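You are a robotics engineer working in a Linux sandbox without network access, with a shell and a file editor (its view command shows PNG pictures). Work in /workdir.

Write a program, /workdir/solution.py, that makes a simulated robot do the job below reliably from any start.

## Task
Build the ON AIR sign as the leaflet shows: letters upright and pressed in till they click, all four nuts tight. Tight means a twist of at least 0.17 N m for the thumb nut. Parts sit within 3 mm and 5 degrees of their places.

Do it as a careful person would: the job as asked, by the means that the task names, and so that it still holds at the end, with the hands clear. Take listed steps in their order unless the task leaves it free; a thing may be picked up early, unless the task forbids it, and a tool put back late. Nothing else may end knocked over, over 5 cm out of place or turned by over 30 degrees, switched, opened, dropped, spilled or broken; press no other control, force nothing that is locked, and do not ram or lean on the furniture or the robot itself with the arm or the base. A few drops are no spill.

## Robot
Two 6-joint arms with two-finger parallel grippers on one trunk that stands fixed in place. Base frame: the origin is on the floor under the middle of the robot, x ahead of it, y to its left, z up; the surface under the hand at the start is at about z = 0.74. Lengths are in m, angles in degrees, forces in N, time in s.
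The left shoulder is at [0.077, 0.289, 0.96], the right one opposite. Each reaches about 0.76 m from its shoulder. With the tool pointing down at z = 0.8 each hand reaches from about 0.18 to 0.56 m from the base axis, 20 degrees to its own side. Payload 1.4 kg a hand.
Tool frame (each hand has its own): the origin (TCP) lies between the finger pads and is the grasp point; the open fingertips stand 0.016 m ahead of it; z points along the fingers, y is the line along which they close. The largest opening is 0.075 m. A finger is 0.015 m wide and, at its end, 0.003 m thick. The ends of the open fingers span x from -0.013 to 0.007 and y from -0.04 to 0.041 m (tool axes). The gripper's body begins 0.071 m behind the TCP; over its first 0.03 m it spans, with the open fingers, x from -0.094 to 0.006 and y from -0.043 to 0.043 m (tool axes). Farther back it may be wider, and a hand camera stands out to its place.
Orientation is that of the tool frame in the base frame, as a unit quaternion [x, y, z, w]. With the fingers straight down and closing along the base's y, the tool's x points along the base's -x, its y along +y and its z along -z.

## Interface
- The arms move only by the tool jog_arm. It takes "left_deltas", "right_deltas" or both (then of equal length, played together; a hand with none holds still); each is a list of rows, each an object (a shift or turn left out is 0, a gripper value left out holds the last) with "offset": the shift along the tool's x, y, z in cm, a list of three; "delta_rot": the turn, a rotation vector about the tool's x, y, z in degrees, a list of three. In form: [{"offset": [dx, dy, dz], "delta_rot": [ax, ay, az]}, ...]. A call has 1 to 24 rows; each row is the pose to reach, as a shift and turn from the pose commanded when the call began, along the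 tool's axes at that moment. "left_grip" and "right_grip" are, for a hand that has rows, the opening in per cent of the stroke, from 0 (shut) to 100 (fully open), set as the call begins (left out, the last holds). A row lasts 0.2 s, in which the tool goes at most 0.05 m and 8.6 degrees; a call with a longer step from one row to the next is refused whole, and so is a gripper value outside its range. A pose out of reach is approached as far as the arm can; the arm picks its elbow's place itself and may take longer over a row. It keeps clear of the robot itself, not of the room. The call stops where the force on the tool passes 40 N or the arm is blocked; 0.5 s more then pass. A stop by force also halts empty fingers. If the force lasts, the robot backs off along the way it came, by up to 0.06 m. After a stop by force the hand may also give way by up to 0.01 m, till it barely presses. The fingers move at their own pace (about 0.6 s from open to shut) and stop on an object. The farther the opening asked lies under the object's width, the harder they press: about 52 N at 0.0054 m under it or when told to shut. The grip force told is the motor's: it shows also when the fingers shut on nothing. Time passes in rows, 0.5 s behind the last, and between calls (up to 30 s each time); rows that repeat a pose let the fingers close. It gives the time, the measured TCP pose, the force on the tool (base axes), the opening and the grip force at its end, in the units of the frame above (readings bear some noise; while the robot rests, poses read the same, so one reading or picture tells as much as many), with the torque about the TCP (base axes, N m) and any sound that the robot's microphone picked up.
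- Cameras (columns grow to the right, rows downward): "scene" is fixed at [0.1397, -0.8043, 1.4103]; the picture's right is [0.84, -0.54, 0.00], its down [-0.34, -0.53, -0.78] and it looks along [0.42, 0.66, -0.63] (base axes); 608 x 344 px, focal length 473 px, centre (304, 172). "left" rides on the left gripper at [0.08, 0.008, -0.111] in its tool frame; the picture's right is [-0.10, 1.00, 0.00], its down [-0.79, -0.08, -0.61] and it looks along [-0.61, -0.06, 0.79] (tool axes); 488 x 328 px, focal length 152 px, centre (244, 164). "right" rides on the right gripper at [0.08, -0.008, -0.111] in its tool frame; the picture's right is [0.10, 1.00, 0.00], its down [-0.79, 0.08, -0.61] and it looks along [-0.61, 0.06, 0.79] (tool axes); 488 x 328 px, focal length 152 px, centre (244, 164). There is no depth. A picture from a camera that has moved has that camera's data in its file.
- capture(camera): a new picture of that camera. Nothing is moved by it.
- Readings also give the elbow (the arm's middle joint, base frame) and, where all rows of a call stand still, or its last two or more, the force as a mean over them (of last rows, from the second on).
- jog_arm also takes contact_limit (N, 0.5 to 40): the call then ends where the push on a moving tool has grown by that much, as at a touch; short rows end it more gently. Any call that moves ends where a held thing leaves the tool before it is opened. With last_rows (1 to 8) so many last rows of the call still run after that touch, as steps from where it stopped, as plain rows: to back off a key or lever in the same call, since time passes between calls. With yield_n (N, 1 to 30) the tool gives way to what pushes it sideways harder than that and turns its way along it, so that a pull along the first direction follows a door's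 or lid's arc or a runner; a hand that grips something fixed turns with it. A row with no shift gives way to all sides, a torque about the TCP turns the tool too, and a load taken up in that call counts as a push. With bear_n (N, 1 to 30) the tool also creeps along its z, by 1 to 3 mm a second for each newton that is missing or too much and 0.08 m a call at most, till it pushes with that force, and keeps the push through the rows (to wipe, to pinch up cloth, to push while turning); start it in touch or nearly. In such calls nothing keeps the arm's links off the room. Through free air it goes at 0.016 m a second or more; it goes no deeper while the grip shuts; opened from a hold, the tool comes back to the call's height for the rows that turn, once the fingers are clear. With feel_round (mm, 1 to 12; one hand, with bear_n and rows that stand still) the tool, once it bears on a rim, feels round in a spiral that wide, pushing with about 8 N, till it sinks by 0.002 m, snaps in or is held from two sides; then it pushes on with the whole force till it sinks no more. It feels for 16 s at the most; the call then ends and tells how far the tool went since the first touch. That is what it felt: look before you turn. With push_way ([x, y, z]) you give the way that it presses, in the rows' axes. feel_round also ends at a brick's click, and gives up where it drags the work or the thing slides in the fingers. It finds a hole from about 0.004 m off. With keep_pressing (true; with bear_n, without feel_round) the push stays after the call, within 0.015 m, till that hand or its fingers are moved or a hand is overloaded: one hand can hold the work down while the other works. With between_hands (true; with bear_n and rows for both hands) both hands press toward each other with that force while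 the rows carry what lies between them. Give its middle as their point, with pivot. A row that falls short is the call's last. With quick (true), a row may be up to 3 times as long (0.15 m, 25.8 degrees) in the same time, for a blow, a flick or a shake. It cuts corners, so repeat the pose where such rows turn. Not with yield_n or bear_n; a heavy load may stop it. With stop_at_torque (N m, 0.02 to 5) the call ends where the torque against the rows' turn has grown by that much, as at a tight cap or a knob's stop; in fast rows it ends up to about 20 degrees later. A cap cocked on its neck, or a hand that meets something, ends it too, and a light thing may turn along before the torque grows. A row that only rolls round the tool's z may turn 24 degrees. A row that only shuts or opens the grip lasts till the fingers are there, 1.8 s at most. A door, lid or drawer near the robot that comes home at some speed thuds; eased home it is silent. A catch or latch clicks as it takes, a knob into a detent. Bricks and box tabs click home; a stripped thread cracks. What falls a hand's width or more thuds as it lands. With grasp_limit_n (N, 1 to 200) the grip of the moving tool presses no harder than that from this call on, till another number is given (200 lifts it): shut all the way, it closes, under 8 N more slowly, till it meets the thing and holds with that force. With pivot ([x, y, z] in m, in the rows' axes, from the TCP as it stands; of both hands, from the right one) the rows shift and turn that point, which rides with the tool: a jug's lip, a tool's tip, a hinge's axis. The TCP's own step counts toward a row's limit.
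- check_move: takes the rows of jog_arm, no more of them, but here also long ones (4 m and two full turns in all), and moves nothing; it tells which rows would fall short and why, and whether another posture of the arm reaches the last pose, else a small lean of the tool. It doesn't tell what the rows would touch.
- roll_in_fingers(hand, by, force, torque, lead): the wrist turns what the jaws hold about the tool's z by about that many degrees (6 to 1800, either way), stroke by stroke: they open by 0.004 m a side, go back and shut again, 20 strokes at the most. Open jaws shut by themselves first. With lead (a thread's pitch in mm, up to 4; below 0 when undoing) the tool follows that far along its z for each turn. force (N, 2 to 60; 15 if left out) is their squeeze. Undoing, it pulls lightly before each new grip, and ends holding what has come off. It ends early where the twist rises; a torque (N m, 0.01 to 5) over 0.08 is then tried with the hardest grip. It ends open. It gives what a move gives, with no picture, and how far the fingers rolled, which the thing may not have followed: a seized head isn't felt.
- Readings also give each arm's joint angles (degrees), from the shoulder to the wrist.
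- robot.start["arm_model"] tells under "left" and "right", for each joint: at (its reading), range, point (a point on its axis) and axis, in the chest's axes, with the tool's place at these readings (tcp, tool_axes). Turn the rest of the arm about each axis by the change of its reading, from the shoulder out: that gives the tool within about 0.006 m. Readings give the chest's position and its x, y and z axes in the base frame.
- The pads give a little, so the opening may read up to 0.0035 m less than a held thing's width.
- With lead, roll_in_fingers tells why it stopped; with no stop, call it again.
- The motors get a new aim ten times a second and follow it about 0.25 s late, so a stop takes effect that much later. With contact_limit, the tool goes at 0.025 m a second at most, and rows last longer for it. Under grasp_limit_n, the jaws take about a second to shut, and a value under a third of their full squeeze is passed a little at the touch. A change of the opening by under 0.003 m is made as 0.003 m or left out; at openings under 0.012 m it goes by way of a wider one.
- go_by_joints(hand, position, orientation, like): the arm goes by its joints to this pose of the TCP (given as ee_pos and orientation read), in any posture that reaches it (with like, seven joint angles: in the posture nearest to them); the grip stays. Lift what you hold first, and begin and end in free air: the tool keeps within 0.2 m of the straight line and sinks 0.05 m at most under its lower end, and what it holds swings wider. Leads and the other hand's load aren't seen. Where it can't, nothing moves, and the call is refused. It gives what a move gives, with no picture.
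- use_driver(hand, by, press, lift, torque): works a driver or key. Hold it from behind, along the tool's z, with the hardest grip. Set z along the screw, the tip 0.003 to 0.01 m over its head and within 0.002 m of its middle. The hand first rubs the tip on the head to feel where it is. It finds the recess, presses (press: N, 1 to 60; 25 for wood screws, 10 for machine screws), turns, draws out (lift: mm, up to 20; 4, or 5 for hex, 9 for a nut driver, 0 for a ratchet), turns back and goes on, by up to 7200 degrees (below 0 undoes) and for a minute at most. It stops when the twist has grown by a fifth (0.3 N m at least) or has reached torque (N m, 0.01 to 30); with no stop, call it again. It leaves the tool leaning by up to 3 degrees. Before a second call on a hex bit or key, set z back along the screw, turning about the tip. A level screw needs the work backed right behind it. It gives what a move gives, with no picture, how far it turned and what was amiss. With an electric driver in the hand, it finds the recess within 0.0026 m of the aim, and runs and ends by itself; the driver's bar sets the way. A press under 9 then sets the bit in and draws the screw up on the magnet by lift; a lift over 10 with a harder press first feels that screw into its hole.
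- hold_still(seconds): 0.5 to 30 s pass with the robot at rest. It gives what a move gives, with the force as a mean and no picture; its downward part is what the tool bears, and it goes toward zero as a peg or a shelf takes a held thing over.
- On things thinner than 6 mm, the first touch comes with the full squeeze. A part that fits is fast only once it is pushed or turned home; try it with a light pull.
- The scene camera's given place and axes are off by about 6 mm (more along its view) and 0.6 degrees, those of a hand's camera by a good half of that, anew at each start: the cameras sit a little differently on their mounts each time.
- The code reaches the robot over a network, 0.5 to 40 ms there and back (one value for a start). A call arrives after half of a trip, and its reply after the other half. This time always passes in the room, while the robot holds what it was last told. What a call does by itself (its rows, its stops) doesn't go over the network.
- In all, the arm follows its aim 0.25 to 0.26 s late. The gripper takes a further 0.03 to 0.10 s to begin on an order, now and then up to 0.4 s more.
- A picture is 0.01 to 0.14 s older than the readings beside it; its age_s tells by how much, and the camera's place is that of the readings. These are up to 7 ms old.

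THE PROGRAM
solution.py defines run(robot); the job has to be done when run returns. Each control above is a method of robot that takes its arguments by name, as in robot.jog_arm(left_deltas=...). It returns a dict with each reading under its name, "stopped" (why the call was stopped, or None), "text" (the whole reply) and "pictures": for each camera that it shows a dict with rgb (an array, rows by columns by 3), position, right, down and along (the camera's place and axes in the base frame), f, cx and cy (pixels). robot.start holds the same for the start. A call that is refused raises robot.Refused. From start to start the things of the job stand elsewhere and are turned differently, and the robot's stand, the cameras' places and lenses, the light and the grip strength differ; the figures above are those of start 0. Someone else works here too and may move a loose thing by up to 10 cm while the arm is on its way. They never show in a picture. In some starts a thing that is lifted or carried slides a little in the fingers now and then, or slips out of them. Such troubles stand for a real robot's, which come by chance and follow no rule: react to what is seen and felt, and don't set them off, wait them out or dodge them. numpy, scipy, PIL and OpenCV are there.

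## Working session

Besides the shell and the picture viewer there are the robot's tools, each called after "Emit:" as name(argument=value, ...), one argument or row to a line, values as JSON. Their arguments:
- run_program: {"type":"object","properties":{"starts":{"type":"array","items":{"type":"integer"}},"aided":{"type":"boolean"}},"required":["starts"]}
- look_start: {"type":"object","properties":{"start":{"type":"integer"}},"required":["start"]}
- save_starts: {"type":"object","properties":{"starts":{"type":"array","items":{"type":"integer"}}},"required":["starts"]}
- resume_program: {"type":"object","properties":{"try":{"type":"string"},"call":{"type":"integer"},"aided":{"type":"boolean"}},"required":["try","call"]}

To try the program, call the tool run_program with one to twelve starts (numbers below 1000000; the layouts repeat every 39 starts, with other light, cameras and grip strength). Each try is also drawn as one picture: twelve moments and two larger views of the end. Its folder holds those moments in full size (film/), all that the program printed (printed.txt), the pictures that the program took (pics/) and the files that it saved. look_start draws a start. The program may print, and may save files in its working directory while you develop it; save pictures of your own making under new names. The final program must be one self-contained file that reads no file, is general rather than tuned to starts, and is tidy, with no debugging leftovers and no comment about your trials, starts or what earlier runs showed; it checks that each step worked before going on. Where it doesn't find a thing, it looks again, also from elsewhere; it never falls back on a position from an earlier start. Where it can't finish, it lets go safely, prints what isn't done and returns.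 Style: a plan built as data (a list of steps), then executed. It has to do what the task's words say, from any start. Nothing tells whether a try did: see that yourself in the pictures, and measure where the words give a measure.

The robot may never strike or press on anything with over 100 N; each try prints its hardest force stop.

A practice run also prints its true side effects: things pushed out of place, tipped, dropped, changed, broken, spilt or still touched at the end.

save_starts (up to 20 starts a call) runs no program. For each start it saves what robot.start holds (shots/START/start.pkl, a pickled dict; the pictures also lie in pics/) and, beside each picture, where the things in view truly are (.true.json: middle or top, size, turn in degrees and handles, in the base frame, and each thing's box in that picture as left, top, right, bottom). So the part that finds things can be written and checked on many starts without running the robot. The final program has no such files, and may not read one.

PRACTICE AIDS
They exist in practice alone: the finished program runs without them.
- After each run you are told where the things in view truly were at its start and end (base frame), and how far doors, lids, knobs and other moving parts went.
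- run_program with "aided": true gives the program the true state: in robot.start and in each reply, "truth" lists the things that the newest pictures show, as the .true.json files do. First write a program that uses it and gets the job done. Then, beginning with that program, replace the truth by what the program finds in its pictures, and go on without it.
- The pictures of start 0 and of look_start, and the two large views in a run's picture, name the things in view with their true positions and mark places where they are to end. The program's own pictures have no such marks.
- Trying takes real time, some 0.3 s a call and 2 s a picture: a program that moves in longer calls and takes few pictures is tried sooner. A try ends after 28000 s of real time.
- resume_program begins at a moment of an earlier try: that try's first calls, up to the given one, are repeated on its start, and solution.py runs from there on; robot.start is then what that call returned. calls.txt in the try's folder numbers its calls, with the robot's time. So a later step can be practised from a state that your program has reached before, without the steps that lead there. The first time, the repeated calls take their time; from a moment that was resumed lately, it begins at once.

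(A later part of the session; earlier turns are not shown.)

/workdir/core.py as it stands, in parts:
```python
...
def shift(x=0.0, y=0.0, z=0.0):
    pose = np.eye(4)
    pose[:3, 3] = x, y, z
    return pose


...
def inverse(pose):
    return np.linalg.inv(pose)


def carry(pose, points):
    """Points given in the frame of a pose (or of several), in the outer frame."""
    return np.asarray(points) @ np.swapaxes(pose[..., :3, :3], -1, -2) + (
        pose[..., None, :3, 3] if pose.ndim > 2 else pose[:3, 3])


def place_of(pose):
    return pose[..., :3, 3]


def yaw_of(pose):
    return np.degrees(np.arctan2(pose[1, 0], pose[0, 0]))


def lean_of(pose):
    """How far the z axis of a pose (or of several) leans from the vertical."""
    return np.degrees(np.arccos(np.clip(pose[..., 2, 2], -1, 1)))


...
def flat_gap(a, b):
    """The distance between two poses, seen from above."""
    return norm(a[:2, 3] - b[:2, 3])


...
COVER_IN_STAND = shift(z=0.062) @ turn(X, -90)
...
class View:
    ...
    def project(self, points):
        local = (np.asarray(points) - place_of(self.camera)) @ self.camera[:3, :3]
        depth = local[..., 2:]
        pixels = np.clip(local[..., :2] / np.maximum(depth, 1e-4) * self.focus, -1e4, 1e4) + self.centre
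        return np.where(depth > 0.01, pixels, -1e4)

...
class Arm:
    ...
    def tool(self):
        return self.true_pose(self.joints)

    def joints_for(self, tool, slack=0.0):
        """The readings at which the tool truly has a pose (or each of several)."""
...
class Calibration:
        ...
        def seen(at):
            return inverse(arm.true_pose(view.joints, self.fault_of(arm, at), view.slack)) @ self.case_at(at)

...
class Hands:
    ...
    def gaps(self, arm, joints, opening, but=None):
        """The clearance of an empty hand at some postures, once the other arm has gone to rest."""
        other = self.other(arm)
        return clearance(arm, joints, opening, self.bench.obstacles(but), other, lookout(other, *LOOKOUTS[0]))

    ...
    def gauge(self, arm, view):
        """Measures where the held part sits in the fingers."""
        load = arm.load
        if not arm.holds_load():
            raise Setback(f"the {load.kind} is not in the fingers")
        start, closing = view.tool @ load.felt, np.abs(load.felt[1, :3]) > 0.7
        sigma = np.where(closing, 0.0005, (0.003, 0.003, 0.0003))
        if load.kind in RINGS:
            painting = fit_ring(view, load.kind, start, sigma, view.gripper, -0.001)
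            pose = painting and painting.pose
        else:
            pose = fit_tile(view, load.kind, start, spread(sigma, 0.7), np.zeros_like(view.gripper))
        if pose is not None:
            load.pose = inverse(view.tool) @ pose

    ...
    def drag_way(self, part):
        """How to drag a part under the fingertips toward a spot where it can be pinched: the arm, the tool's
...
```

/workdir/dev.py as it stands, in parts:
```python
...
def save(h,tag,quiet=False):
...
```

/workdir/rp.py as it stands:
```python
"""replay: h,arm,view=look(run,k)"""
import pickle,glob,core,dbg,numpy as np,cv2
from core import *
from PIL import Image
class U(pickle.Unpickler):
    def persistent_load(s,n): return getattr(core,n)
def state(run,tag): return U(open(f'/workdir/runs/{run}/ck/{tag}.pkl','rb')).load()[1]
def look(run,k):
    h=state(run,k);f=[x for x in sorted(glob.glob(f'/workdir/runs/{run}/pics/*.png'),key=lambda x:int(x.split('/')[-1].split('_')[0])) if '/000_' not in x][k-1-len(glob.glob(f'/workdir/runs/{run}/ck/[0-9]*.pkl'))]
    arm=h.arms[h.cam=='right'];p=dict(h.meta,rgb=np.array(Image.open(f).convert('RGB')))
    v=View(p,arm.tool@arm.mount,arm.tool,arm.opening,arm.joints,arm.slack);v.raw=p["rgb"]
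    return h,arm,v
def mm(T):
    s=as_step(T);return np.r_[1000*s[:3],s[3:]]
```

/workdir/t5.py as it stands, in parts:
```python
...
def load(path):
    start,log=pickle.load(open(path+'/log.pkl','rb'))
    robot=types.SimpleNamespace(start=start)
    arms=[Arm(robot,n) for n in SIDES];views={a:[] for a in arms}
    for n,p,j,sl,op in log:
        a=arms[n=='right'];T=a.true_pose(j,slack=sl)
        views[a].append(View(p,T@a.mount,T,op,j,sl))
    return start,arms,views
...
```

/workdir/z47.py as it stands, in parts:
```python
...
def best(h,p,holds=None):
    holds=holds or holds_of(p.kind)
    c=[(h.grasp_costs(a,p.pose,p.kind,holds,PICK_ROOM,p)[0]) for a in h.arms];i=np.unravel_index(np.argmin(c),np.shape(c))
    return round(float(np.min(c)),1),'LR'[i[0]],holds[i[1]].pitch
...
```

```bash
cd /workdir && python3 - <<'E' 2>&1 | tail -40
import glob,re
from rp import *
for f in sorted(glob.glob('runs/0[5-6]*/log.txt')):
    L=open(f).read().split('\n');run=f.split('/')[1]
    for i,l in enumerate(L):
        if 'left the tool' in l or ('SETBACK' in l and 'not in the fingers' in l and not any('left the tool' in x for x in L[i-4:i])):
            tk=[x for x in L[:i] if x.startswith('TAKE')];tk=tk[-1] if tk else ''
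            n=sum(x.startswith('TAKE') for x in L[:i])
            caps=[int(x.split()[-1]) for x in L[i:] if ' capture ' in x][:12];seen={}
            kind=re.findall(r"'(\w+)'",tk)[1] if tk else '?'
            name={'sleeve':'spacer','nut':'thumb',**dict(zip('ONAIR',['red','orange','yellow','green','blue']))}.get(kind,'?')
            try:
              for k in caps:
                for t in state(run,k).truth or []:
                    if t['name'].startswith(name): seen[tuple(np.round(t['centre'],2).tolist())]=(t['centre'],t['tilt'])
            except Exception as e: pass
            odd=[v for v in seen.values() if v[1]>3 or (.752<v[0][2] and abs(v[0][2]-.771)>.001)]
            print(run,'pick',n,kind,re.sub(r'\s+',' ',l)[:58],re.findall(r'row \d+',l),odd[:2])
E
```

```text
052_start3 pick 0 ?  #51 93.2 jog_ l n=15 [425. 90.5 803.4] F [-2.4, 1.9, -0.2 ['row 15'] []
053_start3 pick 3 A  #161 232.6 jog_ l n=3 [424.6 -39.3 808.3] F [3.2, -2.0, 0 ['row 3'] [([0.423, -0.037, 0.767], 0)]
054_start3 pick 1 O  #51 95.8 jog_ l n=14 [425.3 92. 807.4] F [1.3, -0.4, 0.8] ['row 14'] []
054_start3 pick 10 sleeve  #550 745.0 jog_ l n=17 [ 291.2 -177.3 812.3] F [0.8, 0.0, ['row 5'] []
054_start6 pick 14 nut  #654 878.4 jog_ r n=10 [ 542.8 -305.7 828.3] F [1.7, 0.9, ['row 6'] [([0.509, -0.282, 0.747], 180), ([0.418, -0.231, 0.799], 0)]
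059_start11 pick 14 nut  #523 832.9 jog_ r n=13 [ 344. -258.8 835.3] F [0.8, -0.1, ['row 12'] [([0.44, 0.049, 0.799], 0), ([0.371, 0.07, 0.799], 0)]
059_start11 pick 15 nut  #562 896.6 jog_ r n=12 [ 352.8 -341. 847.2] F [0.0, -0.3, ['row 5'] [([0.44, 0.049, 0.799], 0), ([0.354, -0.341, 0.748], 180)]
059_start9 pick 16 nut  #574 884.3 jog_ r n=12 [ 305. -394.6 830.5] F [-2.6, 1.0, ['row 6'] [([0.461, 0.045, 0.799], 0), ([0.463, -0.279, 0.799], 0)]
060_start13 pick 2 O  #176 327.3 jog_ l n=14 [403.9 46.5 783.1] F [0.4, -0.9, 0 ['row 14'] []
060_start13 pick 6 O  #491 853.9 jog_ r n=1 {'grasp_limit_n': 35, 'right_grip': ['row 1'] [([0.511, 0.012, 0.767], 0)]
060_start17 pick 1 O  #88 149.1 jog_ l n=18 [495.8 211.2 805.9] F [1.5, -0.1, 0 ['row 18'] []
060_start17 pick 17 nut  #811 1334.6 jog_ r n=23 [ 513.3 -131.3 832. ] F [1.4, 0.8 ['row 14'] [([0.459, 0.256, 0.799], 0), ([0.531, 0.256, 0.799], 0)]
063_start0 pick 17 nut  #1097 1964.7 jog_ r n=18 [ 707. -208.7 844.7] F [1.3, 0.7 ['row 7'] [([0.47, 0.059, 0.793], 0), ([0.542, 0.061, 0.793], 0)]
063_start16 pick 12 nut  #597 1053.4 jog_ l n=16 [ 318.2 -113. 832.4] F [-1.4, 1.7 ['row 7'] [([0.45, 0.183, 0.793], 0), ([0.253, -0.119, 0.747], 180)]
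063_start18 pick 13 nut  #702 1294.4 jog_ l n=5 [358.1 111.7 807.3] F [0.1, 0.0, - ['row 4'] [([0.341, 0.11, 0.794], 0), ([0.413, 0.118, 0.793], 0)]
063_start20 pick 1 O  #53 105.2 jog_ l n=22 [475.4 45.1 797.6] F [-4.2, 2.2, -0 ['row 21'] []
063_start3 pick 11 nut  #423 663.0 jog_ l n=17 [435.3 94. 834.6] F [-3.5, 1.6, -0 ['row 13'] [([0.407, 0.058, 0.793], 0)]
063_start6 pick 5 A  #208 353.6 jog_ l n=17 [432.7 78.6 878.6] F [0.5, 0.5, 0. ['row 9'] []
```

```bash
cd /workdir && sed -n 1,330p src/b_vision.py
```

```text
# ---------------------------------------------------------------------------------------------
# Pictures, and fitting the outline of a known thing to them
# ---------------------------------------------------------------------------------------------

class View:
    """A hand camera's picture, white-balanced on the table, and the pose it was taken from."""

    def __init__(self, picture, camera, tool, opening, joints=None, slack=0.0):
        self.camera, self.tool, self.opening, self.joints, self.slack = camera, tool, opening, joints, slack
        self.focus = picture["f"]
        self.centre = np.array([picture["cx"], picture["cy"]]) - 0.5
        raw = np.asarray(picture["rgb"], np.float32)
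        self.height, self.width = raw.shape[:2]
        self.gripper = np.zeros(raw.shape[:2], np.uint8)
        for shape in [on_finger(FINGER, sign, opening) for sign in (-1, 1)] + [GRIPPER_BODY]:
            self.blot(self.gripper, carry(tool, shape))
        self.rgb = raw / self.table_colour(raw)
        self.grey = self.rgb.mean(axis=2)

    def table_colour(self, raw):
        grid = np.mgrid[0.2:0.72:0.01, -0.6:0.6:0.01, TABLE:TABLE + 0.001].reshape(3, -1).T
        pixels = self.project(grid)
        pixels = pixels[self.sees(pixels, self.gripper)]
        colours = self.sample(raw, pixels) if len(pixels) > 30 else raw[::4, ::4].reshape(-1, 3)
        low, high = np.percentile(colours.min(axis=1), (60, 90))
        bright = (colours.min(axis=1) >= low) & (colours.min(axis=1) <= high)
        return np.maximum(np.median(colours[bright], axis=0), 40).astype(np.float32)

    def project(self, points):
        local = (np.asarray(points) - place_of(self.camera)) @ self.camera[:3, :3]
        depth = local[..., 2:]
        pixels = np.clip(local[..., :2] / np.maximum(depth, 1e-4) * self.focus, -1e4, 1e4) + self.centre
        return np.where(depth > 0.01, pixels, -1e4)

    def on_plane(self, pixel, z):
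        ray = self.camera[:3, :3] @ np.append((pixel - self.centre) / self.focus, 1)
        return place_of(self.camera) + ray * (z - self.camera[2, 3]) / ray[2]

    def window(self, points):
        """The pixels of a box round some points, and their lines of sight."""
        outer = self.project(points).clip(-50, (self.width + 50, self.height + 50))
        pixels = np.stack(np.meshgrid(*(np.arange(int(a) - 1, int(b) + 3) for a, b in zip(outer.min(axis=0), outer.max(axis=0)))), axis=-1)
        rays = np.dstack([(pixels - self.centre) / self.focus, np.ones(pixels.shape[:2])]) @ self.camera[:3, :3].T
        return pixels, rays / norm(rays)[..., None]

    def sees(self, pixels, hidden, border=2):
        column, row = np.moveaxis(np.rint(pixels).astype(int), -1, 0)
        inside = (column >= border) & (column < self.width - border) & (row >= border) & (row < self.height - border)
        return inside & (hidden[row.clip(0, self.height - 1), column.clip(0, self.width - 1)] == 0)

    def sharpness(self, point):
        """Pixels per millimetre on a level surface at a point, in the worse direction."""
        pixels = self.project(point + np.array([(0, 0, 0), (1e-3, 0, 0), (0, 1e-3, 0)]))
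        return np.linalg.svd(pixels[1:] - pixels[0], compute_uv=False)[1]

    def blot(self, mask, corners, border=2):
        """Marks a convex thing in a mask."""
        pixels = self.project(corners)
        if pixels.min() > -5e3:
            hull = cv2.convexHull(np.rint(pixels).astype(np.int32))
            cv2.fillConvexPoly(mask, hull, 1)
            cv2.polylines(mask, [hull], True, 1, 2 * border + 1)

    def hiding(self, shapes):
        """The mask of what the gripper and these convex things hide."""
        mask = self.gripper.copy()
        for corners in shapes:
            self.blot(mask, corners)
        return mask

    @staticmethod
    def sample(image, pixels):
        flat = pixels.reshape(-1, 2).astype(np.float32)
        rows = np.resize(flat, (len(flat) // 1024 + 1, 1024, 2))
        values = cv2.remap(image, rows, None, cv2.INTER_CUBIC, borderMode=cv2.BORDER_REPLICATE)
        return values.reshape((-1,) + image.shape[2:])[:len(flat)].reshape(pixels.shape[:-1] + image.shape[2:])

    def colour(self, rgb):
        """How strongly each pixel shows a colour; greys give zero."""
        direction = np.array(rgb, np.float32) - np.mean(rgb, dtype=np.float32)
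        return self.rgb @ (direction / (direction @ direction))

    def tint(self):
        """The pale blue-green cast that the cover gives to what lies behind it."""
        red, green, blue = np.moveaxis(self.rgb, -1, 0)
        return (green - red) / (green + red + 0.2) * 10 * (np.abs(blue - green) < 0.1)


@dataclass
class Marks:
    """Points on lines of a thing, in its own frame. A line of no width is an edge that is bright on
    the right of its direction; one with a width is a bright stripe, flat or round like a tube."""
    points: np.ndarray
    directions: np.ndarray
    image: np.ndarray
    hidden: np.ndarray
    width: float = 0.0
    contrast: float = 0.15
    noise: float = 0.5
    round: bool = False


def outline(view, pose, corners, image, hidden, spacing, **options):
    """Marks round the silhouette of a convex thing that is brighter than what lies behind it."""
    order = cv2.convexHull(view.project(carry(pose, corners)).astype(np.float32), returnPoints=False).ravel()
    return Marks(*along(corners[np.append(order, order[0])], spacing), image, hidden, **options)


def letter_marks(view, letter, hidden, offset=(0, 0, 0), contrast=0.15):
    """Marks along a letter's tubes, clear of where they meet."""
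    lines = [along(line, 0.003) for line in STROKES[letter]]
    points, directions = (np.vstack(part) for part in zip(*lines))
    offsets = points[None] - points[:, None]
    across = norm(np.cross(offsets, directions[:, None]))
    alone = ~((norm(offsets) < 1.4 * TUBE_WIDTH) & (across > 0.5 * TUBE_WIDTH)).any(axis=1)
    return Marks(points[alone] + offset, directions[alone], view.colour(LETTER_COLOURS[letter]), hidden,
                 TUBE_WIDTH, contrast, round=True)


def measure(view, pose, marks, reach):
    """Looks across each mark for its line. Returns the marks' points that are in view, their normals
    in the picture, where along the normal the line lies, and whether one was there."""
    points = carry(pose, marks.points)
    directions = marks.directions @ pose[:3, :3].T
    pixels = view.project(points)
    tangents = view.project(points + 1e-3 * directions) - pixels
    tangents /= norm(tangents)[:, None] + 1e-9
    normals = tangents[:, ::-1] * (-1, 1)
    sideways = np.cross(directions, place_of(view.camera) - points if marks.round else pose[:3, 2])
    sideways *= marks.width / 2 / (norm(sideways)[:, None] + 1e-9)
    half = np.abs(((view.project(points + sideways) - pixels) * normals).sum(axis=1))
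    keep = np.ones(len(points), bool)
    for sign in (-1, 0, 1):
        keep &= view.sees(pixels + sign * normals * (half + 1)[:, None], marks.hidden)
    pixels, tangents, normals, half = pixels[keep], tangents[keep], normals[keep], half[keep]
    steps = np.arange(-2 * reach - 1, 2 * reach + 2) / 2

    def slope(offset):
        distances = (steps + offset[:, None])[..., None, None] * normals[:, None, None]
        strip = pixels[:, None, None] + distances + np.array([-0.7, 0, 0.7])[:, None] * tangents[:, None, None]
        return sum(weight * view.sample(marks.image, strip + gap * normals[:, None, None]).mean(axis=2)
                   for gap, weight in ((-1.3, -0.5), (-0.6, -0.5), (0.6, 0.5), (1.3, 0.5)))

    if not keep.any():
        return marks.points[keep], normals, np.zeros(0), np.zeros(0, bool)
    half = np.maximum(half, 0.9) if marks.width else half
    response = (slope(-half) - slope(half)) / 2 if marks.width else slope(half)
    best = (response * np.exp(-0.5 * (steps / (1.2 * reach)) ** 2))[:, 1:-1].argmax(axis=1) + 1
    rows = np.arange(len(best))
    for _ in range(2):
        best = (best + np.argmax([response[rows, best + k] for k in (-1, 0, 1)], axis=0) - 1).clip(1, len(steps) - 2)
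    before, peak, after = (response[rows, best + k] for k in (-1, 0, 1))
    offset = steps[best] + 0.25 * (after - before) / np.maximum(2 * peak - before - after, 1e-6)
    found = (peak > marks.contrast) & (peak >= before) & (peak >= after)
    return marks.points[keep], normals, (pixels * normals).sum(axis=1) + np.where(found, offset, 0), found


@dataclass
class Fit:
    """A fitted pose, what the picture tells of it (in its own axes), and per group of marks how many
    were in view and how many of those agree."""
    pose: np.ndarray
    information: np.ndarray
    seen: np.ndarray
    agreed: np.ndarray

    def share(self, groups=slice(None)):
        return self.agreed[groups].sum() / max(self.seen[groups].sum(), 1)


def spread(shift_sigma, turn_sigma):
    """The covariance of a pose from standard deviations along and about its axes."""
    return np.diag(np.r_[np.broadcast_to(shift_sigma, 3), np.broadcast_to(turn_sigma, 3)] ** 2.0)


def fit_pose(view, marks_at, start, covariance, reaches=(4, 2, 1.5)):
    """Moves a thing from its expected pose until its marks lie on the lines in the picture."""
    pose, prior = start, inverse(covariance)
    probes = np.array([1e-5] * 3 + [1e-2] * 3)
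    for reach in reaches:
        groups = marks_at(pose, reach)
        measured = [measure(view, pose, marks, reach) for marks in groups]
        points, normals, targets, found = (np.concatenate(part) for part in zip(*measured))
        group = np.repeat(np.arange(len(groups)), [len(part[0]) for part in measured])
        noise = np.array([marks.noise for marks in groups])[group]

        def errors(at):
            return targets - (view.project(carry(at, points)) * normals).sum(axis=1)

        for scale in (reach, reach / 2, reach / 4, reach / 4):
            error = errors(pose)
            slopes = np.array([error - errors(pose @ small_motion(step)) for step in np.diag(probes)]).T / probes
            weights = found / noise ** 2 / (1 + (error / max(scale, 0.4)) ** 2) ** 2
            information = slopes.T @ (slopes * weights[:, None])
            pull = slopes.T @ (weights * error) - prior @ as_step(inverse(start) @ pose)
            pose = pose @ small_motion(np.linalg.solve(information + prior, pull))
    agreed = found & (np.abs(errors(pose)) < 0.8)
    return Fit(pose, information, np.bincount(group, minlength=len(groups)),
               np.bincount(group[agreed], minlength=len(groups)))


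def fit_fingers(view, covariance):
    """Where the fingers truly are, as seen by their own camera."""
    nothing = np.zeros_like(view.gripper)
    marks = []
    for sign in (-1, 1):
        for line, way in ((FINGER_FRONT, -sign), (FINGER_BACK, sign)):
            marks.append(Marks(*along(on_finger(line, sign, view.opening)[::way], 0.003), view.grey, nothing))
    return fit_pose(view, lambda pose, reach: marks, view.tool, covariance, (8, 4, 2, 1.5))


def fit_tile(view, letter, start, covariance, hidden, blurs=(1.5, 0.7, 0, 0, 0)):
    """Moves a tile until its letter, drawn as round tubes, best explains the picture's colour. Returns
    its pose, or None where the picture does not show that letter."""
    pixels, rays = view.window(carry(start, TILE * (1.2, 1.2, 1.5)))
    beads = np.vstack([along(line, 0.0008)[0] for line in STROKES[letter]] + STROKES[letter])
    seen, colour = view.sees(pixels, hidden), view.sample(view.colour(LETTER_COLOURS[letter]), pixels)
    pose, prior, probes = start, inverse(covariance), np.array([1e-4] * 3 + [0.2] * 3)
    pixel = norm(place_of(start - view.camera)) * np.sqrt(norm(np.cross(rays[0, 1] - rays[0, 0], rays[1, 0] - rays[0, 0])))

    def gaps_at(at):
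        offsets = carry(at, beads) - place_of(view.camera)
        return np.sqrt((norm(offsets) ** 2 - (rays @ offsets.T) ** 2).min(axis=-1).clip(0))

    def drawn(gaps, blur):
        return cv2.GaussianBlur(np.clip((TUBE_WIDTH / 2 - gaps) / pixel + 0.5, 0, 1), (0, 0), np.hypot(blur, 0.8))

    for blur in blurs:
        gaps = gaps_at(pose)
        tubes, use = drawn(gaps, blur), seen & (gaps < TUBE_WIDTH + (1 + blur) * pixel)
        if tubes[use].sum() < max(0.5 * tubes.sum(), 8):
            return None
        shown = (cv2.GaussianBlur(colour, (0, 0), blur) if blur else colour)[use]
        shading = tubes[..., None] * (pixels - np.average(pixels[use], axis=0, weights=tubes[use]))
        layers = np.dstack([tubes, shading, drawn(gaps - 0.3 * pixel, blur) - tubes, drawn(gaps, blur + 0.5) - tubes, seen])[use]
        shares = np.linalg.lstsq(layers, shown, rcond=None)[0]
        error = shown - layers @ shares
        slopes = shares[0] * np.array([(drawn(gaps_at(pose @ small_motion(step)), blur) - tubes)[use] for step in np.diag(probes)]).T / probes
        slopes -= layers @ np.linalg.lstsq(layers, slopes, rcond=None)[0]
        weighted = slopes.T / (error ** 2 + 2 * error.var() + 1e-4) / 3
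        pull = weighted @ error - prior @ as_step(inverse(start) @ pose)
        pose = pose @ small_motion(np.linalg.solve(weighted @ slopes + prior, pull))
    return pose if shares[0] > 0.25 and error.var() < 0.16 * shown.var() else None


@dataclass
class Painting:
    """A ring's fitted pose, the colours of its bore, top and wall and of the ground round it, how much
    that ground varies, and the share of the contrast that is left unexplained."""
    pose: np.ndarray
    bore: np.ndarray
    top: np.ndarray
    wall: np.ndarray
    ground: np.ndarray
    clutter: float
    unexplained: float


def fit_ring(view, kind, start, sigma, hidden, margin=0.005):
    """Shifts a ring until a few shaded colours best explain the pixels within `margin` of it. `sigma` is
    how far it may be off along its own axes. Returns None where it is hidden."""
    ring, offset = RINGS[kind], np.zeros(3)
    if not view.sees(view.project(carry(start, (0, 0, ring.height))), hidden):
        return None
    pixels, rays = view.window(carry(start, np.vstack([circle(ring.radius + 0.009, z, 8) for z in (0, ring.height)])))
    eye, rays = carry(inverse(start), place_of(view.camera)), rays @ start[:3, :3]
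    visible, picture = view.sees(pixels, hidden), view.sample(view.rgb, pixels)

    def within(radius, distance):
        return special.ndtr((radius - distance) / (0.8 * np.hypot(*np.gradient(distance)) + 1e-9))

    def layers_at(at):
        top, foot = ((eye - at)[:2] + rays[..., :2] * (z - (eye - at)[2]) / rays[..., 2:] for z in (ring.height, ring.waist))
        down = foot - top
        nearest = norm(top + down * np.clip(-(top * down).sum(-1) / ((down ** 2).sum(-1) + 1e-12), 0, 1)[..., None])
        bore, face, body = within(ring.bore, norm(top)), within(ring.radius, norm(top)), within(ring.radius, nearest)
        near = within(ring.radius + margin, nearest if margin > 0 else norm(top)) > 0.3
        return np.dstack([bore, face - bore, (body - face).clip(0), 1 - body]), near, (top + foot) / 2 / ring.radius

    def shaded(layers, spots, sectors):
        return np.hstack([layers, 0.5 * spots * layers[:, 1:2], sectors * layers[:, 3:]])

    def best_colours(layers, rgb):
        return np.linalg.solve(layers.T @ layers + 0.1 * np.eye(layers.shape[1]), layers.T @ rgb)

    for _ in range(6):
        layers, near, spots = layers_at(offset)
        use = near & visible
        if use.sum() < max(0.4 * near.sum(), 12):
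            return None
        mean, spots = picture[use].mean(axis=0), spots[use]
        sectors = special.softmax(spots / norm(spots)[:, None] @ circle(12, 0, 10)[:, :2].T, axis=1) - 0.1
        rgb, layers = picture[use] - mean, shaded(layers[use], spots, sectors)
        colours = best_colours(layers, rgb)
        error = (rgb - layers @ colours).ravel()
        slopes = np.array([((shaded(layers_at(offset + step)[0][use], spots, sectors) - layers) @ colours).ravel()
                           for step in 1e-4 * np.eye(3)]) / 1e-4
        weighted = slopes / (error ** 2 + 2 * error.var() + 1e-4) / 3
        prior = 1 / np.broadcast_to(sigma, 3) ** 2
        offset = offset + np.linalg.solve(weighted @ slopes.T + np.diag(prior), weighted @ error - prior * offset)
    contrast = rgb - sectors @ best_colours(sectors, rgb)
    return Painting(start @ shift(*offset), *(mean + colours[:4]), colours[6:].std(), error.var() / contrast.var())


def is_ring(kind, painting, expected=False):
    """Whether a painting shows a ring of this kind. Less will do where one is expected, and the floor
    may show beside one that stands near the table's edge."""
    if painting is None or painting.ground.mean() < 0.3 or saturation_of(painting.ground) > 0.17 + 0.1 * expected:
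        return False
    top, clutter = painting.top, painting.clutter * (painting.pose[0, 3] > TABLE_EDGE + 0.05)
    doubt = painting.unexplained + (-0.15 if expected else clutter)
    if kind == "nut":
        vivid = np.ptp(top) > 0.16 and saturation_of(top) > 0.1 + 2 * saturation_of(painting.ground) * (not expected)
        glaring = top.min() > 0.95 and top[:2].min() > top[2] + 0.08
        return doubt < 0.55 and (vivid and 32 < hue_of(top) < 80 or glaring)
    pale = top.mean() > 0.25 and saturation_of(top) < 0.33 + 0.1 * expected and saturation_of(painting.wall) < 0.3
    return pale and doubt - clutter < 0.27 and doubt + 0.5 * max(painting.bore.mean() / top.mean(), 0.1) < 0.55


def ring_on_stud(kind, stud, view, case):
    """Whether a stud carries a ring, judged where its top would stand out from the case; None if the
    view does not tell."""
    height, image = (COVER_SEAT, view.grey) if kind == "sleeve" else (NUT_SEAT + 0.013, view.colour(BRASS))
    top, ground = (carry(shift(*STUDS[stud]), circle(*ring)) for ring in ((0.0065, height), (0.014, CASE_TOP)))
    eye = carry(inverse(case), place_of(view.camera))
    behind = eye + (top - eye) * (CASE_TOP - eye[2]) / (height - eye[2])
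    top = top[(np.abs(behind[:, :2]) < CASE[-1, :2] - 0.001).all(axis=1) | (kind == "nut")]
    top, ground = (pixels[view.sees(pixels, view.gripper)] for pixels in (view.project(carry(case, ring)) for ring in (top, ground)))
```

```bash
cd /workdir && sed -n 330,525p src/b_vision.py | awk '/^def fit_case|^def find_case|^def fit_cover|^def find_stand|^def find_leaflet|^def case_marks/{print; skip=1; next} /^def |^class |^@/{skip=0} !skip'
```

```text
    top, ground = (pixels[view.sees(pixels, view.gripper)] for pixels in (view.project(carry(case, ring)) for ring in (top, ground)))
    if min(len(top), len(ground)) < 8 or view.sharpness(carry(case, (*STUDS[stud], height))) < 0.33:
        return None
    return bool(np.percentile(view.sample(image, top), 30) - np.percentile(view.sample(image, ground), 30) > 0.15)


def fit_case(view, start, covariance, letters, others, reaches, covered=False):
class Plan:
    """A view redrawn from above on a level plane; rows run along x and columns along y."""

    def __init__(self, view, z, cell, low=(0.12, -0.72), high=(0.88, 0.72)):
        self.view, self.z, self.cell, self.low = view, z, cell, np.array(low)
        x, y = np.meshgrid(*(np.arange(a, b, cell, np.float32) for a, b in zip(low, high)), indexing="ij")
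        self.pixels = view.project(np.stack([x, y, np.full_like(x, z)], axis=-1)).astype(np.float32)
        self.seen = view.sees(self.pixels, view.gripper)

    def draw(self, image):
        return cv2.remap(image, self.pixels, None, cv2.INTER_LINEAR, borderMode=cv2.BORDER_REPLICATE)

    def pose(self, index, yaw=0.0):
        """The pose on the table under a cell."""
        return shift(*(self.low + self.cell * np.array(index)), TABLE) @ turn(Z, yaw)


def stencil(reach, cell, yaw=0.0):
    """The cells of a square round a thing's middle, as x and y in the thing's turned frame."""
    steps = np.arange(-round(reach / cell), round(reach / cell) + 1) * cell
    x, y = np.meshgrid(steps, steps, indexing="ij")
    c, s = np.cos(np.radians(yaw)), np.sin(np.radians(yaw))
    return c * x + s * y, c * y - s * x


def mean_under(image, mask):
    """The mean of an image under a mask, for every place of the mask."""
    return cv2.filter2D(image, -1, (mask / mask.sum()).astype(np.float32), borderType=cv2.BORDER_CONSTANT)


def find_case(view, doubt, letters=""):
def hue_of(rgb):
    red, green, blue = np.moveaxis(np.asarray(rgb), -1, 0)
    return np.degrees(np.arctan2(np.sqrt(3) * (green - blue), 2 * red - green - blue))


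def saturation_of(rgb):
    return np.ptp(rgb) / max(np.max(rgb), 0.05)


def peaks(score, least, spacing, most):
    """The cells of the highest local maxima."""
    top = (score > least) & (score >= cv2.dilate(score, np.ones((2 * spacing + 1,) * 2, np.uint8)))
    return np.argwhere(top)[np.argsort(-score[top])[:most]]


@functools.lru_cache(None)
def letter_stencil(letter, cell, yaw):
    x, y = stencil(0.024, cell, yaw)
    strokes = np.vstack([along(line, 0.001)[0] for line in STROKES[letter]])
    gap = np.hypot(x[..., None] - strokes[:, 0], y[..., None] - strokes[:, 1]).min(axis=-1)
    return np.exp(-0.5 * (gap / (0.55 * TUBE_WIDTH)) ** 2).astype(np.float32)


def find_tiles(view, letters, hidden, astray=False):
    """The tiles of these letters clear of `hidden`, as (letter, pose) pairs: those that lie flat on the
    table, or those astray, which may lie higher and aslant."""
    level, covariance = (0.015, spread(0.015, 12)) if astray else (0.0, spread((0.004, 0.004, 0.001), (0.3, 0.3, 8)))
    plan, found = Plan(view, TABLE + level + TUBE_HEIGHT, 0.002), []
    rgb, disc = plan.draw(view.rgb), np.hypot(*stencil(0.024, plan.cell)) < 0.024
    hue, vivid = hue_of(rgb), view.sees(plan.pixels, hidden) & (np.ptp(rgb, axis=2) > 0.16)
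    dark = mean_under((rgb.min(axis=2) < 0.42).astype(np.float32), disc)
    for letter in letters:
        own = vivid & (np.abs(wrapped(hue - hue_of(LETTER_COLOURS[letter]))) < (40 if letter in "IR" else 16))
        share = cv2.GaussianBlur(mean_under(own.astype(np.float32), disc), (0, 0), 2)
        around = mean_under(own.astype(np.float32), np.abs(np.hypot(*stencil(0.05, plan.cell)) - 0.042) < 0.007)
        colour = np.pad(plan.draw(view.colour(LETTER_COLOURS[letter])), 20)
        for row, column in peaks((share - 2 * around) * (dark > 0.25), 0.08, 12, 4):
            matches = np.array([cv2.matchTemplate(colour[row + 3:row + 38, column + 3:column + 38],
                                                  letter_stencil(letter, plan.cell, yaw), cv2.TM_CCOEFF_NORMED)
                                for yaw in range(0, 360, 10)])
            turns, down, across = np.unravel_index(matches.argmax(), matches.shape)
            guess = shift(z=level) @ plan.pose((row + down - 5, column + across - 5), 10 * turns)
            pose = fit_tile(view, letter, guess, covariance, hidden) if matches.max() > 0.5 and view.sharpness(place_of(guess)) > 0.22 else None
            if pose is not None:
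                found.append((letter, pose))
                break
    return found


def find_rings(view, kind, hidden, expected=()):
    """The rings of a kind that stand on the table clear of `hidden`, as (kind, pose) pairs. `expected` are
    the poses at which some were last seen."""
    ring, found = RINGS[kind], []
    plan = Plan(view, TABLE + ring.height, 0.0015, (TABLE_EDGE - 0.02, -0.68), (0.86, 0.68))
    radius = np.hypot(*stencil(0.024, plan.cell))
    bright = mean_under((plan.draw(view.rgb).min(axis=2) > 0.4) + np.float32(0.5) * ~plan.seen, radius > 0.016)
    clear, light, near = view.sees(plan.pixels, hidden), plan.draw(view.grey), np.hypot(*stencil(0.009, plan.cell))
    sectors = [(near > 0.005) & (near < 0.009) & (stencil(0.009, plan.cell, yaw)[0] > 0.005) for yaw in range(0, 360, 60)]
    bored = np.min([mean_under(light, sector) for sector in sectors], axis=0) - mean_under(light, near < 0.002)
    if kind == "nut":
        brass = plan.draw(view.colour(BRASS)).clip(0, 0.5)
        brassy = mean_under(brass, (radius > ring.bore) & (radius < ring.radius)) - mean_under(brass, radius > 0.018)
        spots = np.vstack([peaks(bored * clear * (brassy > 0.05), 0.05, 8, 10), peaks(brassy * clear, 0.1, 8, 20)])
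    else:
        spots = peaks(bored * clear, 0.03, 8, 30)
    guesses = [(plan.pose(index), False) for index in spots if bright[tuple(index)] > 0.25] + [(pose, True) for pose in expected]
    for pose, known in guesses:
        rim = view.project(carry(pose, circle(ring.radius + 0.003, ring.height, 8)))
        fresh = all(flat_gap(pose, other) > 1.5 * ring.radius for _, other in found)
        if fresh and view.sharpness(place_of(pose)) > (0.4 if known else 0.22) and view.sees(rim, 0 * hidden).all():
            painting = fit_ring(view, kind, pose, (0.003, 0.003, 1e-5), hidden)
            if is_ring(kind, painting, known) and all(flat_gap(painting.pose, other) > 1.5 * ring.radius for _, other in found):
                found.append((kind, painting.pose))
    return found


def fit_cover(view, corners, start, covariance, others, reaches):
def find_stand(views):
def find_leaflet(views, nearest):
```

```bash
cd /workdir && grep -n "capture" runs/063_start16/log.txt | awk '$2=="#596"||$2=="#636"||$2=="#629"||$2=="#628"||$2=="#589"||$2=="#588"||$2=="#638"' ; cat > z51.py <<'E'
from rp import *
import sys
def crop(run,k,pose=None,r=28,sc=7):
    h,arm,v=look(run,k)
    if pose is None:
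        if arm.load: c=carry(v.tool@arm.load.pose,(0,0,.01))
        else:
            p=min([p for p in h.bench.loose if p.kind=='nut'],key=lambda p:flat_gap(p.pose,v.tool));c=carry(p.pose,(0,0,.01))
    else: c=np.array(pose)
    x,y=v.project(c).astype(int);im=np.pad(v.raw,((r,r),(r,r),(0,0)))[y:y+2*r,x:x+2*r]
    return cv2.resize(im,None,fx=sc,fy=sc,interpolation=cv2.INTER_CUBIC)
if __name__=='__main__':
    ims=[crop(sys.argv[1],int(k),r=24) for k in sys.argv[2:]]
    while len(ims)%4: ims.append(0*ims[0])
    Image.fromarray(np.vstack([np.hstack(ims[i:i+4]) for i in range(0,len(ims),4)])).save('v/a.png')
E
K=$(grep "capture" runs/063_start16/log.txt | awk '$1=="#596"||$1=="#636"||$1=="#629"||$1=="#589"||$1=="#638"{print $3}'); echo $K; python3 z51.py 063_start16 $K 2>&1 | tail -3
```

```text
848:  #588 capture 96
860:  #596 capture 97
911:  #628 capture 110
923:  #636 capture 111
928:  #638 capture 112
97 111 112
```

View /workdir/v/a.png

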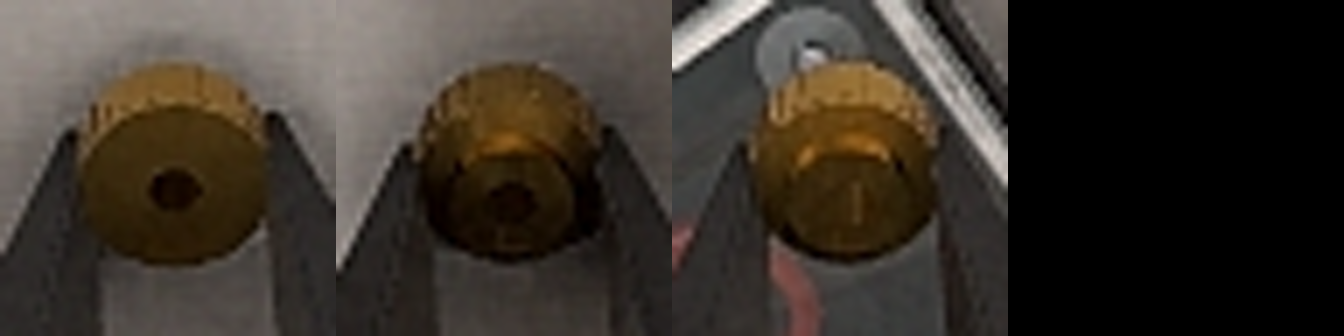

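```bash
cd /workdir && cat > z52.py <<'E'
from z47 import *
from rp import state
import core
C0=core.COVER_IN_STAND.copy()
for run,tag,k in (('063_start25','s3','A'),('063_start30','s3','A'),('060_start1','s9','sleeve')):
    h=state(run,tag);b=h.bench;p=[p for p in b.loose if p.kind==k][0];print(run,1000*carry(inverse(b.stand),place_of(p.pose)),1000*place_of(b.stand),yaw_of(b.stand))
    for d in (-160,-120,-80,-60,-40,0,40,60,80,120,160):
        core.COVER_IN_STAND=shift(d/1000)@C0
        r=h.drag_way(p);print('  ',d,'grasp',best(h,p),'drag',r and (r[0].name,'tilt %.0f'%(180-lean_of(r[1])),1000*r[2][:2],'gap %.0f'%(1000*h.gaps(r[0],r[0].joints_for(shift(*place_of(p.pose))@shift(z=.017)@r[1])[None],0,p)[0])))
    core.COVER_IN_STAND=C0
E
python3 z52.py 2>&1 | tail -40; cat src/g_cover.py
```

```text
063_start25 [  35.04 -111.11    0.22] [611.41 -78.75 740.  ] 90.58333263403445
   -160 grasp (inf, 'L', 0) drag ('left', 'tilt 56', array([-34.44,  83.15]), 'gap 10')
   -120 grasp (inf, 'L', 0) drag ('left', 'tilt 63', array([-28.7 ,  69.29]), 'gap 3')
   -80 grasp (inf, 'L', 0) drag None
   -60 grasp (inf, 'L', 0) drag None
   -40 grasp (inf, 'L', 0) drag None
   0 grasp (inf, 'L', 0) drag None
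   40 grasp (inf, 'L', 0) drag None
   60 grasp (inf, 'L', 0) drag None
   80 grasp (inf, 'L', 0) drag None
   120 grasp (inf, 'L', 0) drag None
   160 grasp (inf, 'L', 0) drag None
063_start30 [ 26.94 -86.05   1.09] [584.5   -4.42 740.  ] 88.80807747306544
   -160 grasp (inf, 'L', 0) drag ('left', 'tilt 49', array([11.48, 27.72]), 'gap 16')
   -120 grasp (inf, 'L', 0) drag ('left', 'tilt 56', array([ 0., 75.]), 'gap 11')
   -80 grasp (inf, 'L', 0) drag ('left', 'tilt 56', array([  0., 120.]), 'gap 5')
   -60 grasp (inf, 'L', 0) drag None
   -40 grasp (inf, 'L', 0) drag None
   0 grasp (inf, 'L', 0) drag None
   40 grasp (inf, 'L', 0) drag None
   60 grasp (inf, 'L', 0) drag None
   80 grasp (inf, 'L', 0) drag None
   120 grasp (inf, 'L', 0) drag None
   160 grasp (inf, 'L', 0) drag ('right', 'tilt 56', array([ -0., -60.]), 'gap 11')
060_start1 [-140.89  -39.28   -0.  ] [506.95 133.95 740.  ] 93.61483817568063
   -160 grasp (inf, 'L', 0) drag ('left', 'tilt 28', array([ 0., 30.]), 'gap 0')
   -120 grasp (inf, 'L', 0) drag ('left', 'tilt 28', array([ 0., 30.]), 'gap 0')
   -80 grasp (inf, 'L', 0) drag ('left', 'tilt 28', array([ 0., 30.]), 'gap 0')
   -60 grasp (inf, 'L', 0) drag ('left', 'tilt 28', array([ 0., 30.]), 'gap 0')
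   -40 grasp (inf, 'L', 0) drag ('left', 'tilt 28', array([ 0., 30.]), 'gap 0')
   0 grasp (inf, 'L', 0) drag ('right', 'tilt 49', array([ 27.72, -11.48]), 'gap 11')
   40 grasp (10.2, 'R', -25) drag ('right', 'tilt 21', array([-21.21, -21.21]), 'gap 14')
   60 grasp (4.1, 'R', -25) drag ('right', 'tilt 35', array([-27.72, -11.48]), 'gap 17')
   80 grasp (0.4, 'R', 47) drag ('right', 'tilt 28', array([-27.72, -11.48]), 'gap 15')
   120 grasp (0.0, 'L', 25) drag ('right', 'tilt 28', array([-27.72,  11.48]), 'gap 18')
   160 grasp (0.0, 'L', 33) drag ('left', 'tilt 28', array([-27.72, -11.48]), 'gap 18')


# ---------------------------------------------------------------------------------------------
# The cover: pinched by its top edge, leant on the far studs, let down on a finger, nudged home
# ---------------------------------------------------------------------------------------------

COVER_BITE = 0.025
COVER_OPENING = 0.036
COVER_ON_STUDS = STUD_TOP + COVER_THICKNESS / 2
COVER_RIM = along(COVER[[1, 3, 7, 5, 1]], 0.02)[0]
HOLES = np.array([(x, y, -COVER_THICKNESS / 2) for x, y in STUDS])
LEANS, TILTS = np.array([0, 4, 8, 12, 16, 20, 25]), np.array([8, 12, 16, 20, 24, 28, 32])


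def cover_holds():
    """Tool poses on the cover's top edge that keep the hand's body off it, and how much each strains the pinch."""
    poses, costs = [], []
    for x, slant, flip in itertools.product(np.arange(-0.12, 0.121, 0.02), range(-80, 81, 10), (0, 180)):
        pose = turn(Z, slant) @ turn(X, -90) @ turn(Z, flip)
        pose = shift(x, COVER[0, 1] + COVER_BITE - carry(pose, FINGER_FACE)[:, 1].max()) @ pose
        balls = carry(pose, HAND_BALLS[:, :3])
        if (norm((np.abs(balls) - COVER[-1]).clip(0)) - HAND_BALLS[:, 3]).min() > 0.004 and pose[1, 3] > COVER[0, 1] - 0.002:
            poses.append(pose)
            costs.append((x / 0.04) ** 2 + abs(slant) / 40)
    return np.array(poses), np.array(costs)


def facing(pose):
    """A pose, or its twin, with the y axis pointing away from the robot."""
    return pose @ turn(Z, 180 * (pose[0, 1] < 0))


def tipped_cover(stand, lean):
    """The cover's pose (or poses) when its stand is tipped toward the robot."""
    return facing(stand) @ shift(y=STAND[0, 1]) @ turn(X, lean) @ shift(y=-STAND[0, 1]) @ COVER_IN_STAND


def leaning_cover(case, tilt):
    """The cover's pose (or poses) with its far holes over the far studs and its near edge raised."""
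    far = STUDS[0][1]
    return facing(case) @ shift(0, far, STUD_TOP) @ turn(X, -tilt) @ shift(0, -far, COVER_THICKNESS / 2)


def letting_down(case, hold, tilt, steeper, bite=COVER_BITE):
    """The tool's poses when, with open jaws, the lower finger has let the cover down flat, has sunk from
    under it, and has been drawn out while turning `steeper`."""
    flat, near = leaning_cover(case, 0), np.array([0, COVER[0, 1], COVER[0, 2]])
    edge = flat @ shift(*near) @ turn(X, -tilt)
    opened = shift(z=(STROKE - COVER_THICKNESS) / 2) @ shift(*-near) @ hold
    tip = shift(z=-0.008) @ edge @ shift(y=bite)
    out = shift(*(-(bite * np.cos(np.radians(tilt)) + 0.007) * flat[:3, 1])) @ tip @ turn(X, -steeper)
    return edge @ opened, shift(z=-0.008) @ edge @ opened, out @ shift(y=-bite) @ opened


def cover_costs(hands, arm, tools, opening):
    return hands.costs(arm, tools, opening, "cover", (0.001, 0.012, 2.2))


def laying_ways(hands, arm, holds):
    """For each hold, the cost of laying the cover with it, the tilt and how much steeper the hand leaves."""
    case, steepers = hands.bench.case, np.array([0, 12, 24, 36])
    lean = cover_costs(hands, arm, leaning_cover(case, TILTS)[:, None] @ holds, COVER_THICKNESS) + (TILTS[:, None] / 16) ** 3
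    costs = np.full((len(TILTS), len(steepers), len(holds)), np.inf)
    for index, tilt in enumerate(TILTS):
        useful = np.isfinite(lean[index])
        if useful.any():
            ways = np.array([letting_down(case, holds[useful], tilt, steeper) for steeper in steepers])
            sunk, out = (cover_costs(hands, arm, tools, STROKE) for tools in (ways[0, 1], ways[:, 2]))
            costs[index][:, useful] = lean[index, useful] + 0.5 * (sunk + out) + steepers[:, None] / 24
    tilt, steeper = np.unravel_index(costs.reshape(-1, len(holds)).argmin(axis=0), costs.shape[:2])
    return costs.min(axis=(0, 1)), TILTS[tilt], steepers[steeper]


def taking_way(hands):
    """The arm that takes the cover, its hold, how far it has to tip the stand to reach, and how it lays it."""
    (holds, hold_costs), ways = cover_holds(), []
    for arm in hands.arms:
        pinched = tipped_cover(hands.bench.stand, LEANS)[:, None] @ holds
        met = pinched.copy()
        met[..., :3, 3] = place_of(pinched[0])
        take = cover_costs(hands, arm, met, COVER_OPENING) + (LEANS[:, None] / 6) ** 1.5
        take += 0.5 * strain(arm.joints_for(shift(-0.006, 0, 0.025) @ met))
        useful = np.flatnonzero(np.isfinite(take.min(axis=0)))
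        if len(useful):
            costs, tilts, steepers = laying_ways(hands, arm, holds[useful])
            costs += take.min(axis=0)[useful] + hold_costs[useful]
            best = costs.argmin()
            ways.append((costs[best], arm, holds[useful[best]], LEANS[take[:, useful[best]].argmin()], (tilts[best], steepers[best])))
    cost, *way = min(ways, key=lambda way: way[0], default=[np.inf])
    if not np.isfinite(cost):
        raise Setback("the cover cannot be reached")
    return way


def see_cover(hands, arm, expected):
    """The pose of the cover, over the case or on it, in the case's frame. `expected` is in that frame too."""
    view, other = arm.picture(), hands.other(arm)
    hand = [carry(other.tool, shape) for shape in [on_finger(FINGER, sign, other.opening) for sign in (-1, 1)] + [GRIPPER_BODY]]
    fits = []
    for x, y in itertools.product((0, -0.012, 0.012, -0.024, 0.024), (0, -0.012, 0.012)):
        start = hands.bench.case @ expected @ shift(x, y)
        fits.append(fit_cover(view, PANE, start, spread(0.008, (5, 2, 3)), hand, (8, 5, 3, 2, 1.5)))
        if fits[0].share() > 0.85:
            break
    fit = max(fits, key=lambda fit: fit.agreed.sum())
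    if fit.agreed.sum() < 35 or fit.share() < 0.6:
        raise Setback("the cover is not seen where it should be")
    seen = inverse(view.tool) @ fit.pose
    case = hands.bench.see_case(arm, view, hand, fit.pose)
    return inverse(hands.bench.case if case is None else case) @ view.tool @ seen


def take_cover(hands):
    """Pinches the cover by its top edge and draws it out of its stand."""
    bench = hands.bench
    arm, hold, lean, laying = taking_way(hands)
    pinched = tipped_cover(bench.stand, lean) @ hold
    met = frame(pinched[:3, :3], place_of(tipped_cover(bench.stand, 0) @ hold))
    above = arm.way_up(arm.joints_for(met), met[2, 3] + 0.04)
    hands.travel(arm, above[-1], COVER_OPENING)
    before = bench.stand
    if not bench.see_stand([hands.watch(carry(before @ COVER_IN_STAND, COVER_RIM), [hands.other(arm)]).picture()]):
        raise Setback("the cover is not where it was")
    if flat_gap(before, bench.stand) > 0.008:
        raise Setback("the cover has been moved")
    hands.rest(hands.other(arm))
    arm.follow(above[::-1])
    arm.follow(arm.line(pinched), opening=0, rest=3, grasp_limit_n=200)
    if not 0.001 < arm.opening < 0.008:
        raise Setback("the cover is not in the fingers")
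    arm.load, bench.cover_in_stand = Load("cover", inverse(hold), COVER_THICKNESS, laying=laying), False
    arm.rise(0.035)
    return arm


def lay_cover(hands, arm):
    """Leans the held cover on the far studs, opens the jaws to let it down, and draws the lower finger out."""
    bench, watcher = hands.bench, hands.other(arm)

    def way():
        hold, (tilt, steeper) = inverse(arm.load.pose), arm.load.laying
        bite = max(COVER_BITE, carry(hold, FINGER_FACE)[:, 1].max() - COVER[0, 1])
        return leaning_cover(bench.case, tilt) @ hold, letting_down(bench.case, hold, tilt, steeper, bite)

    hands.travel(arm, arm.joints_for(shift(z=0.022) @ way()[0]))
    hands.watch(carry(arm.tool @ arm.load.pose, COVER_RIM), [watcher])
    for height, tolerance in ((0.012, 0.004), (0.005, 0.0015)):
        cover = see_cover(hands, watcher, inverse(bench.case) @ arm.tool @ arm.load.pose)
        arm.load.pose = inverse(arm.tool) @ bench.case @ cover
        leaning, (flat, sunk, out) = way()
        Descent(arm, shift(z=height) @ leaning, carry(arm.load.pose, HOLES)).alight((tolerance, 0.003))
    hands.rest(watcher)
    arm.glide(shift(z=-0.002) @ leaning)
    for share, pose in zip((1 / 3, 2 / 3, 1), between(leaning, flat, 3)):
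        arm.glide(pose, opening=COVER_THICKNESS + share * (STROKE - COVER_THICKNESS))
    arm.load, bench.cover = None, shift(z=COVER_ON_STUDS)
    arm.glide(sunk)
    arm.glide(out)
    arm.rise(0.05)


def hole_errors(cover):
    """For a cover's pose in the case's frame, the way from each hole to its seat on a stud."""
    return HOLES * (1, 1, 0) + (0, 0, COVER_SEAT) - carry(cover, HOLES)


def nudge_cover(hands, holes, way, beyond):
    """Pushes the cover's edge with the side of the fingertips, one way along an axis of the case, until
    some of its holes have dropped or gone a little beyond their studs."""
    bench, depth = hands.bench, 0.008
    edge = carry(bench.case @ bench.cover, np.where(way, -way * COVER[-1], HOLES[holes].mean(axis=0) * (0.9, 0.9, -1)))
    ahead = bench.case[:3, :3] @ way
    tips = carry(PRESSES, np.vstack([on_finger(FINGER_BALLS[:, :3], sign, 0) for sign in (-1, 1)]))
    tools = PRESSES.copy()
    tools[:, :3, 3] += edge - (0, 0, depth) - np.outer(np.where(tips[..., 2] < depth + 0.002, tips @ ahead, -1).max(axis=1) + 0.009, ahead)
    costs = [hands.press_costs(arm, tools) + PRESS_TILTS / 15 for arm in hands.arms]
    arm, tool = hands.cheapest(costs, tools, "the cover's edge cannot be reached")
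    hands.travel(arm, hands.hover(arm, tool, 0.03), 0.0)
    watcher = hands.watch(carry(bench.case @ bench.cover, COVER_RIM), [hands.other(arm)])
    arm.glide(tool)
    arm.glide(shift(*(0.004 * ahead)) @ tool)
    per_metre = (arm.joints_for(shift(*(0.01 * ahead)) @ tool) - arm.joints_for(tool)) / 0.01
    for _ in range(16):
        bench.cover = see_cover(hands, watcher, bench.cover)
        errors = hole_errors(bench.cover)[holes].mean(axis=0)
        left = errors @ way + beyond
        if left < 0.0004 or errors[2] > -0.005 or place_of(arm.tool - tool) @ ahead > 0.035:
            break
        arm.send([arm.joints + arm.lead + per_metre * np.clip(0.6 * left, 0.001, 0.005)])
    arm.glide(shift(*(-0.004 * ahead)) @ arm.tool)
    arm.follow(arm.way_up(arm.joints, tool[2, 3] + 0.03))
    bench.cover = see_cover(hands, watcher, bench.cover)
    hands.rest(watcher)


def seat_cover(hands):
    """Nudges the cover wherever it still lies on a stud, until its holes have dropped over all four."""
    bench = hands.bench
    for arm in hands.arms:
        hands.rest(arm)
    bench.cover = see_cover(hands, hands.watch(carry(bench.case @ bench.cover, COVER_RIM), hands.arms), bench.cover)
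    for _ in range(14):
        errors = hole_errors(bench.cover)
        if np.abs(errors).max() < 0.004:
            return
        raised = errors[:, 2] < errors[:, 2].min() + 0.006
        ends = [raised & (side * HOLES[:, 0] > 0) for side in (-1, 1)]
        choices = [(raised, X)] + [(end, Y) for end in ends if end.any()]
        holes, axis = max(choices, key=lambda choice: abs(errors[choice[0], choice[1]].mean()))
        error = errors[holes, axis].mean()
        nudge_cover(hands, holes, np.sign(error) * np.eye(3)[axis], 0.001 * (abs(error) < 0.001))
    raise Setback("the cover does not drop over the studs")


def fit_cover_on_studs(hands):
    """Brings the cover from wherever it is to its seat on the sleeves."""
    if hands.bench.cover_in_stand:
        take_cover(hands)
    for arm in hands.arms:
        if arm.load:
            lay_cover(hands, arm)
    seat_cover(hands)
```

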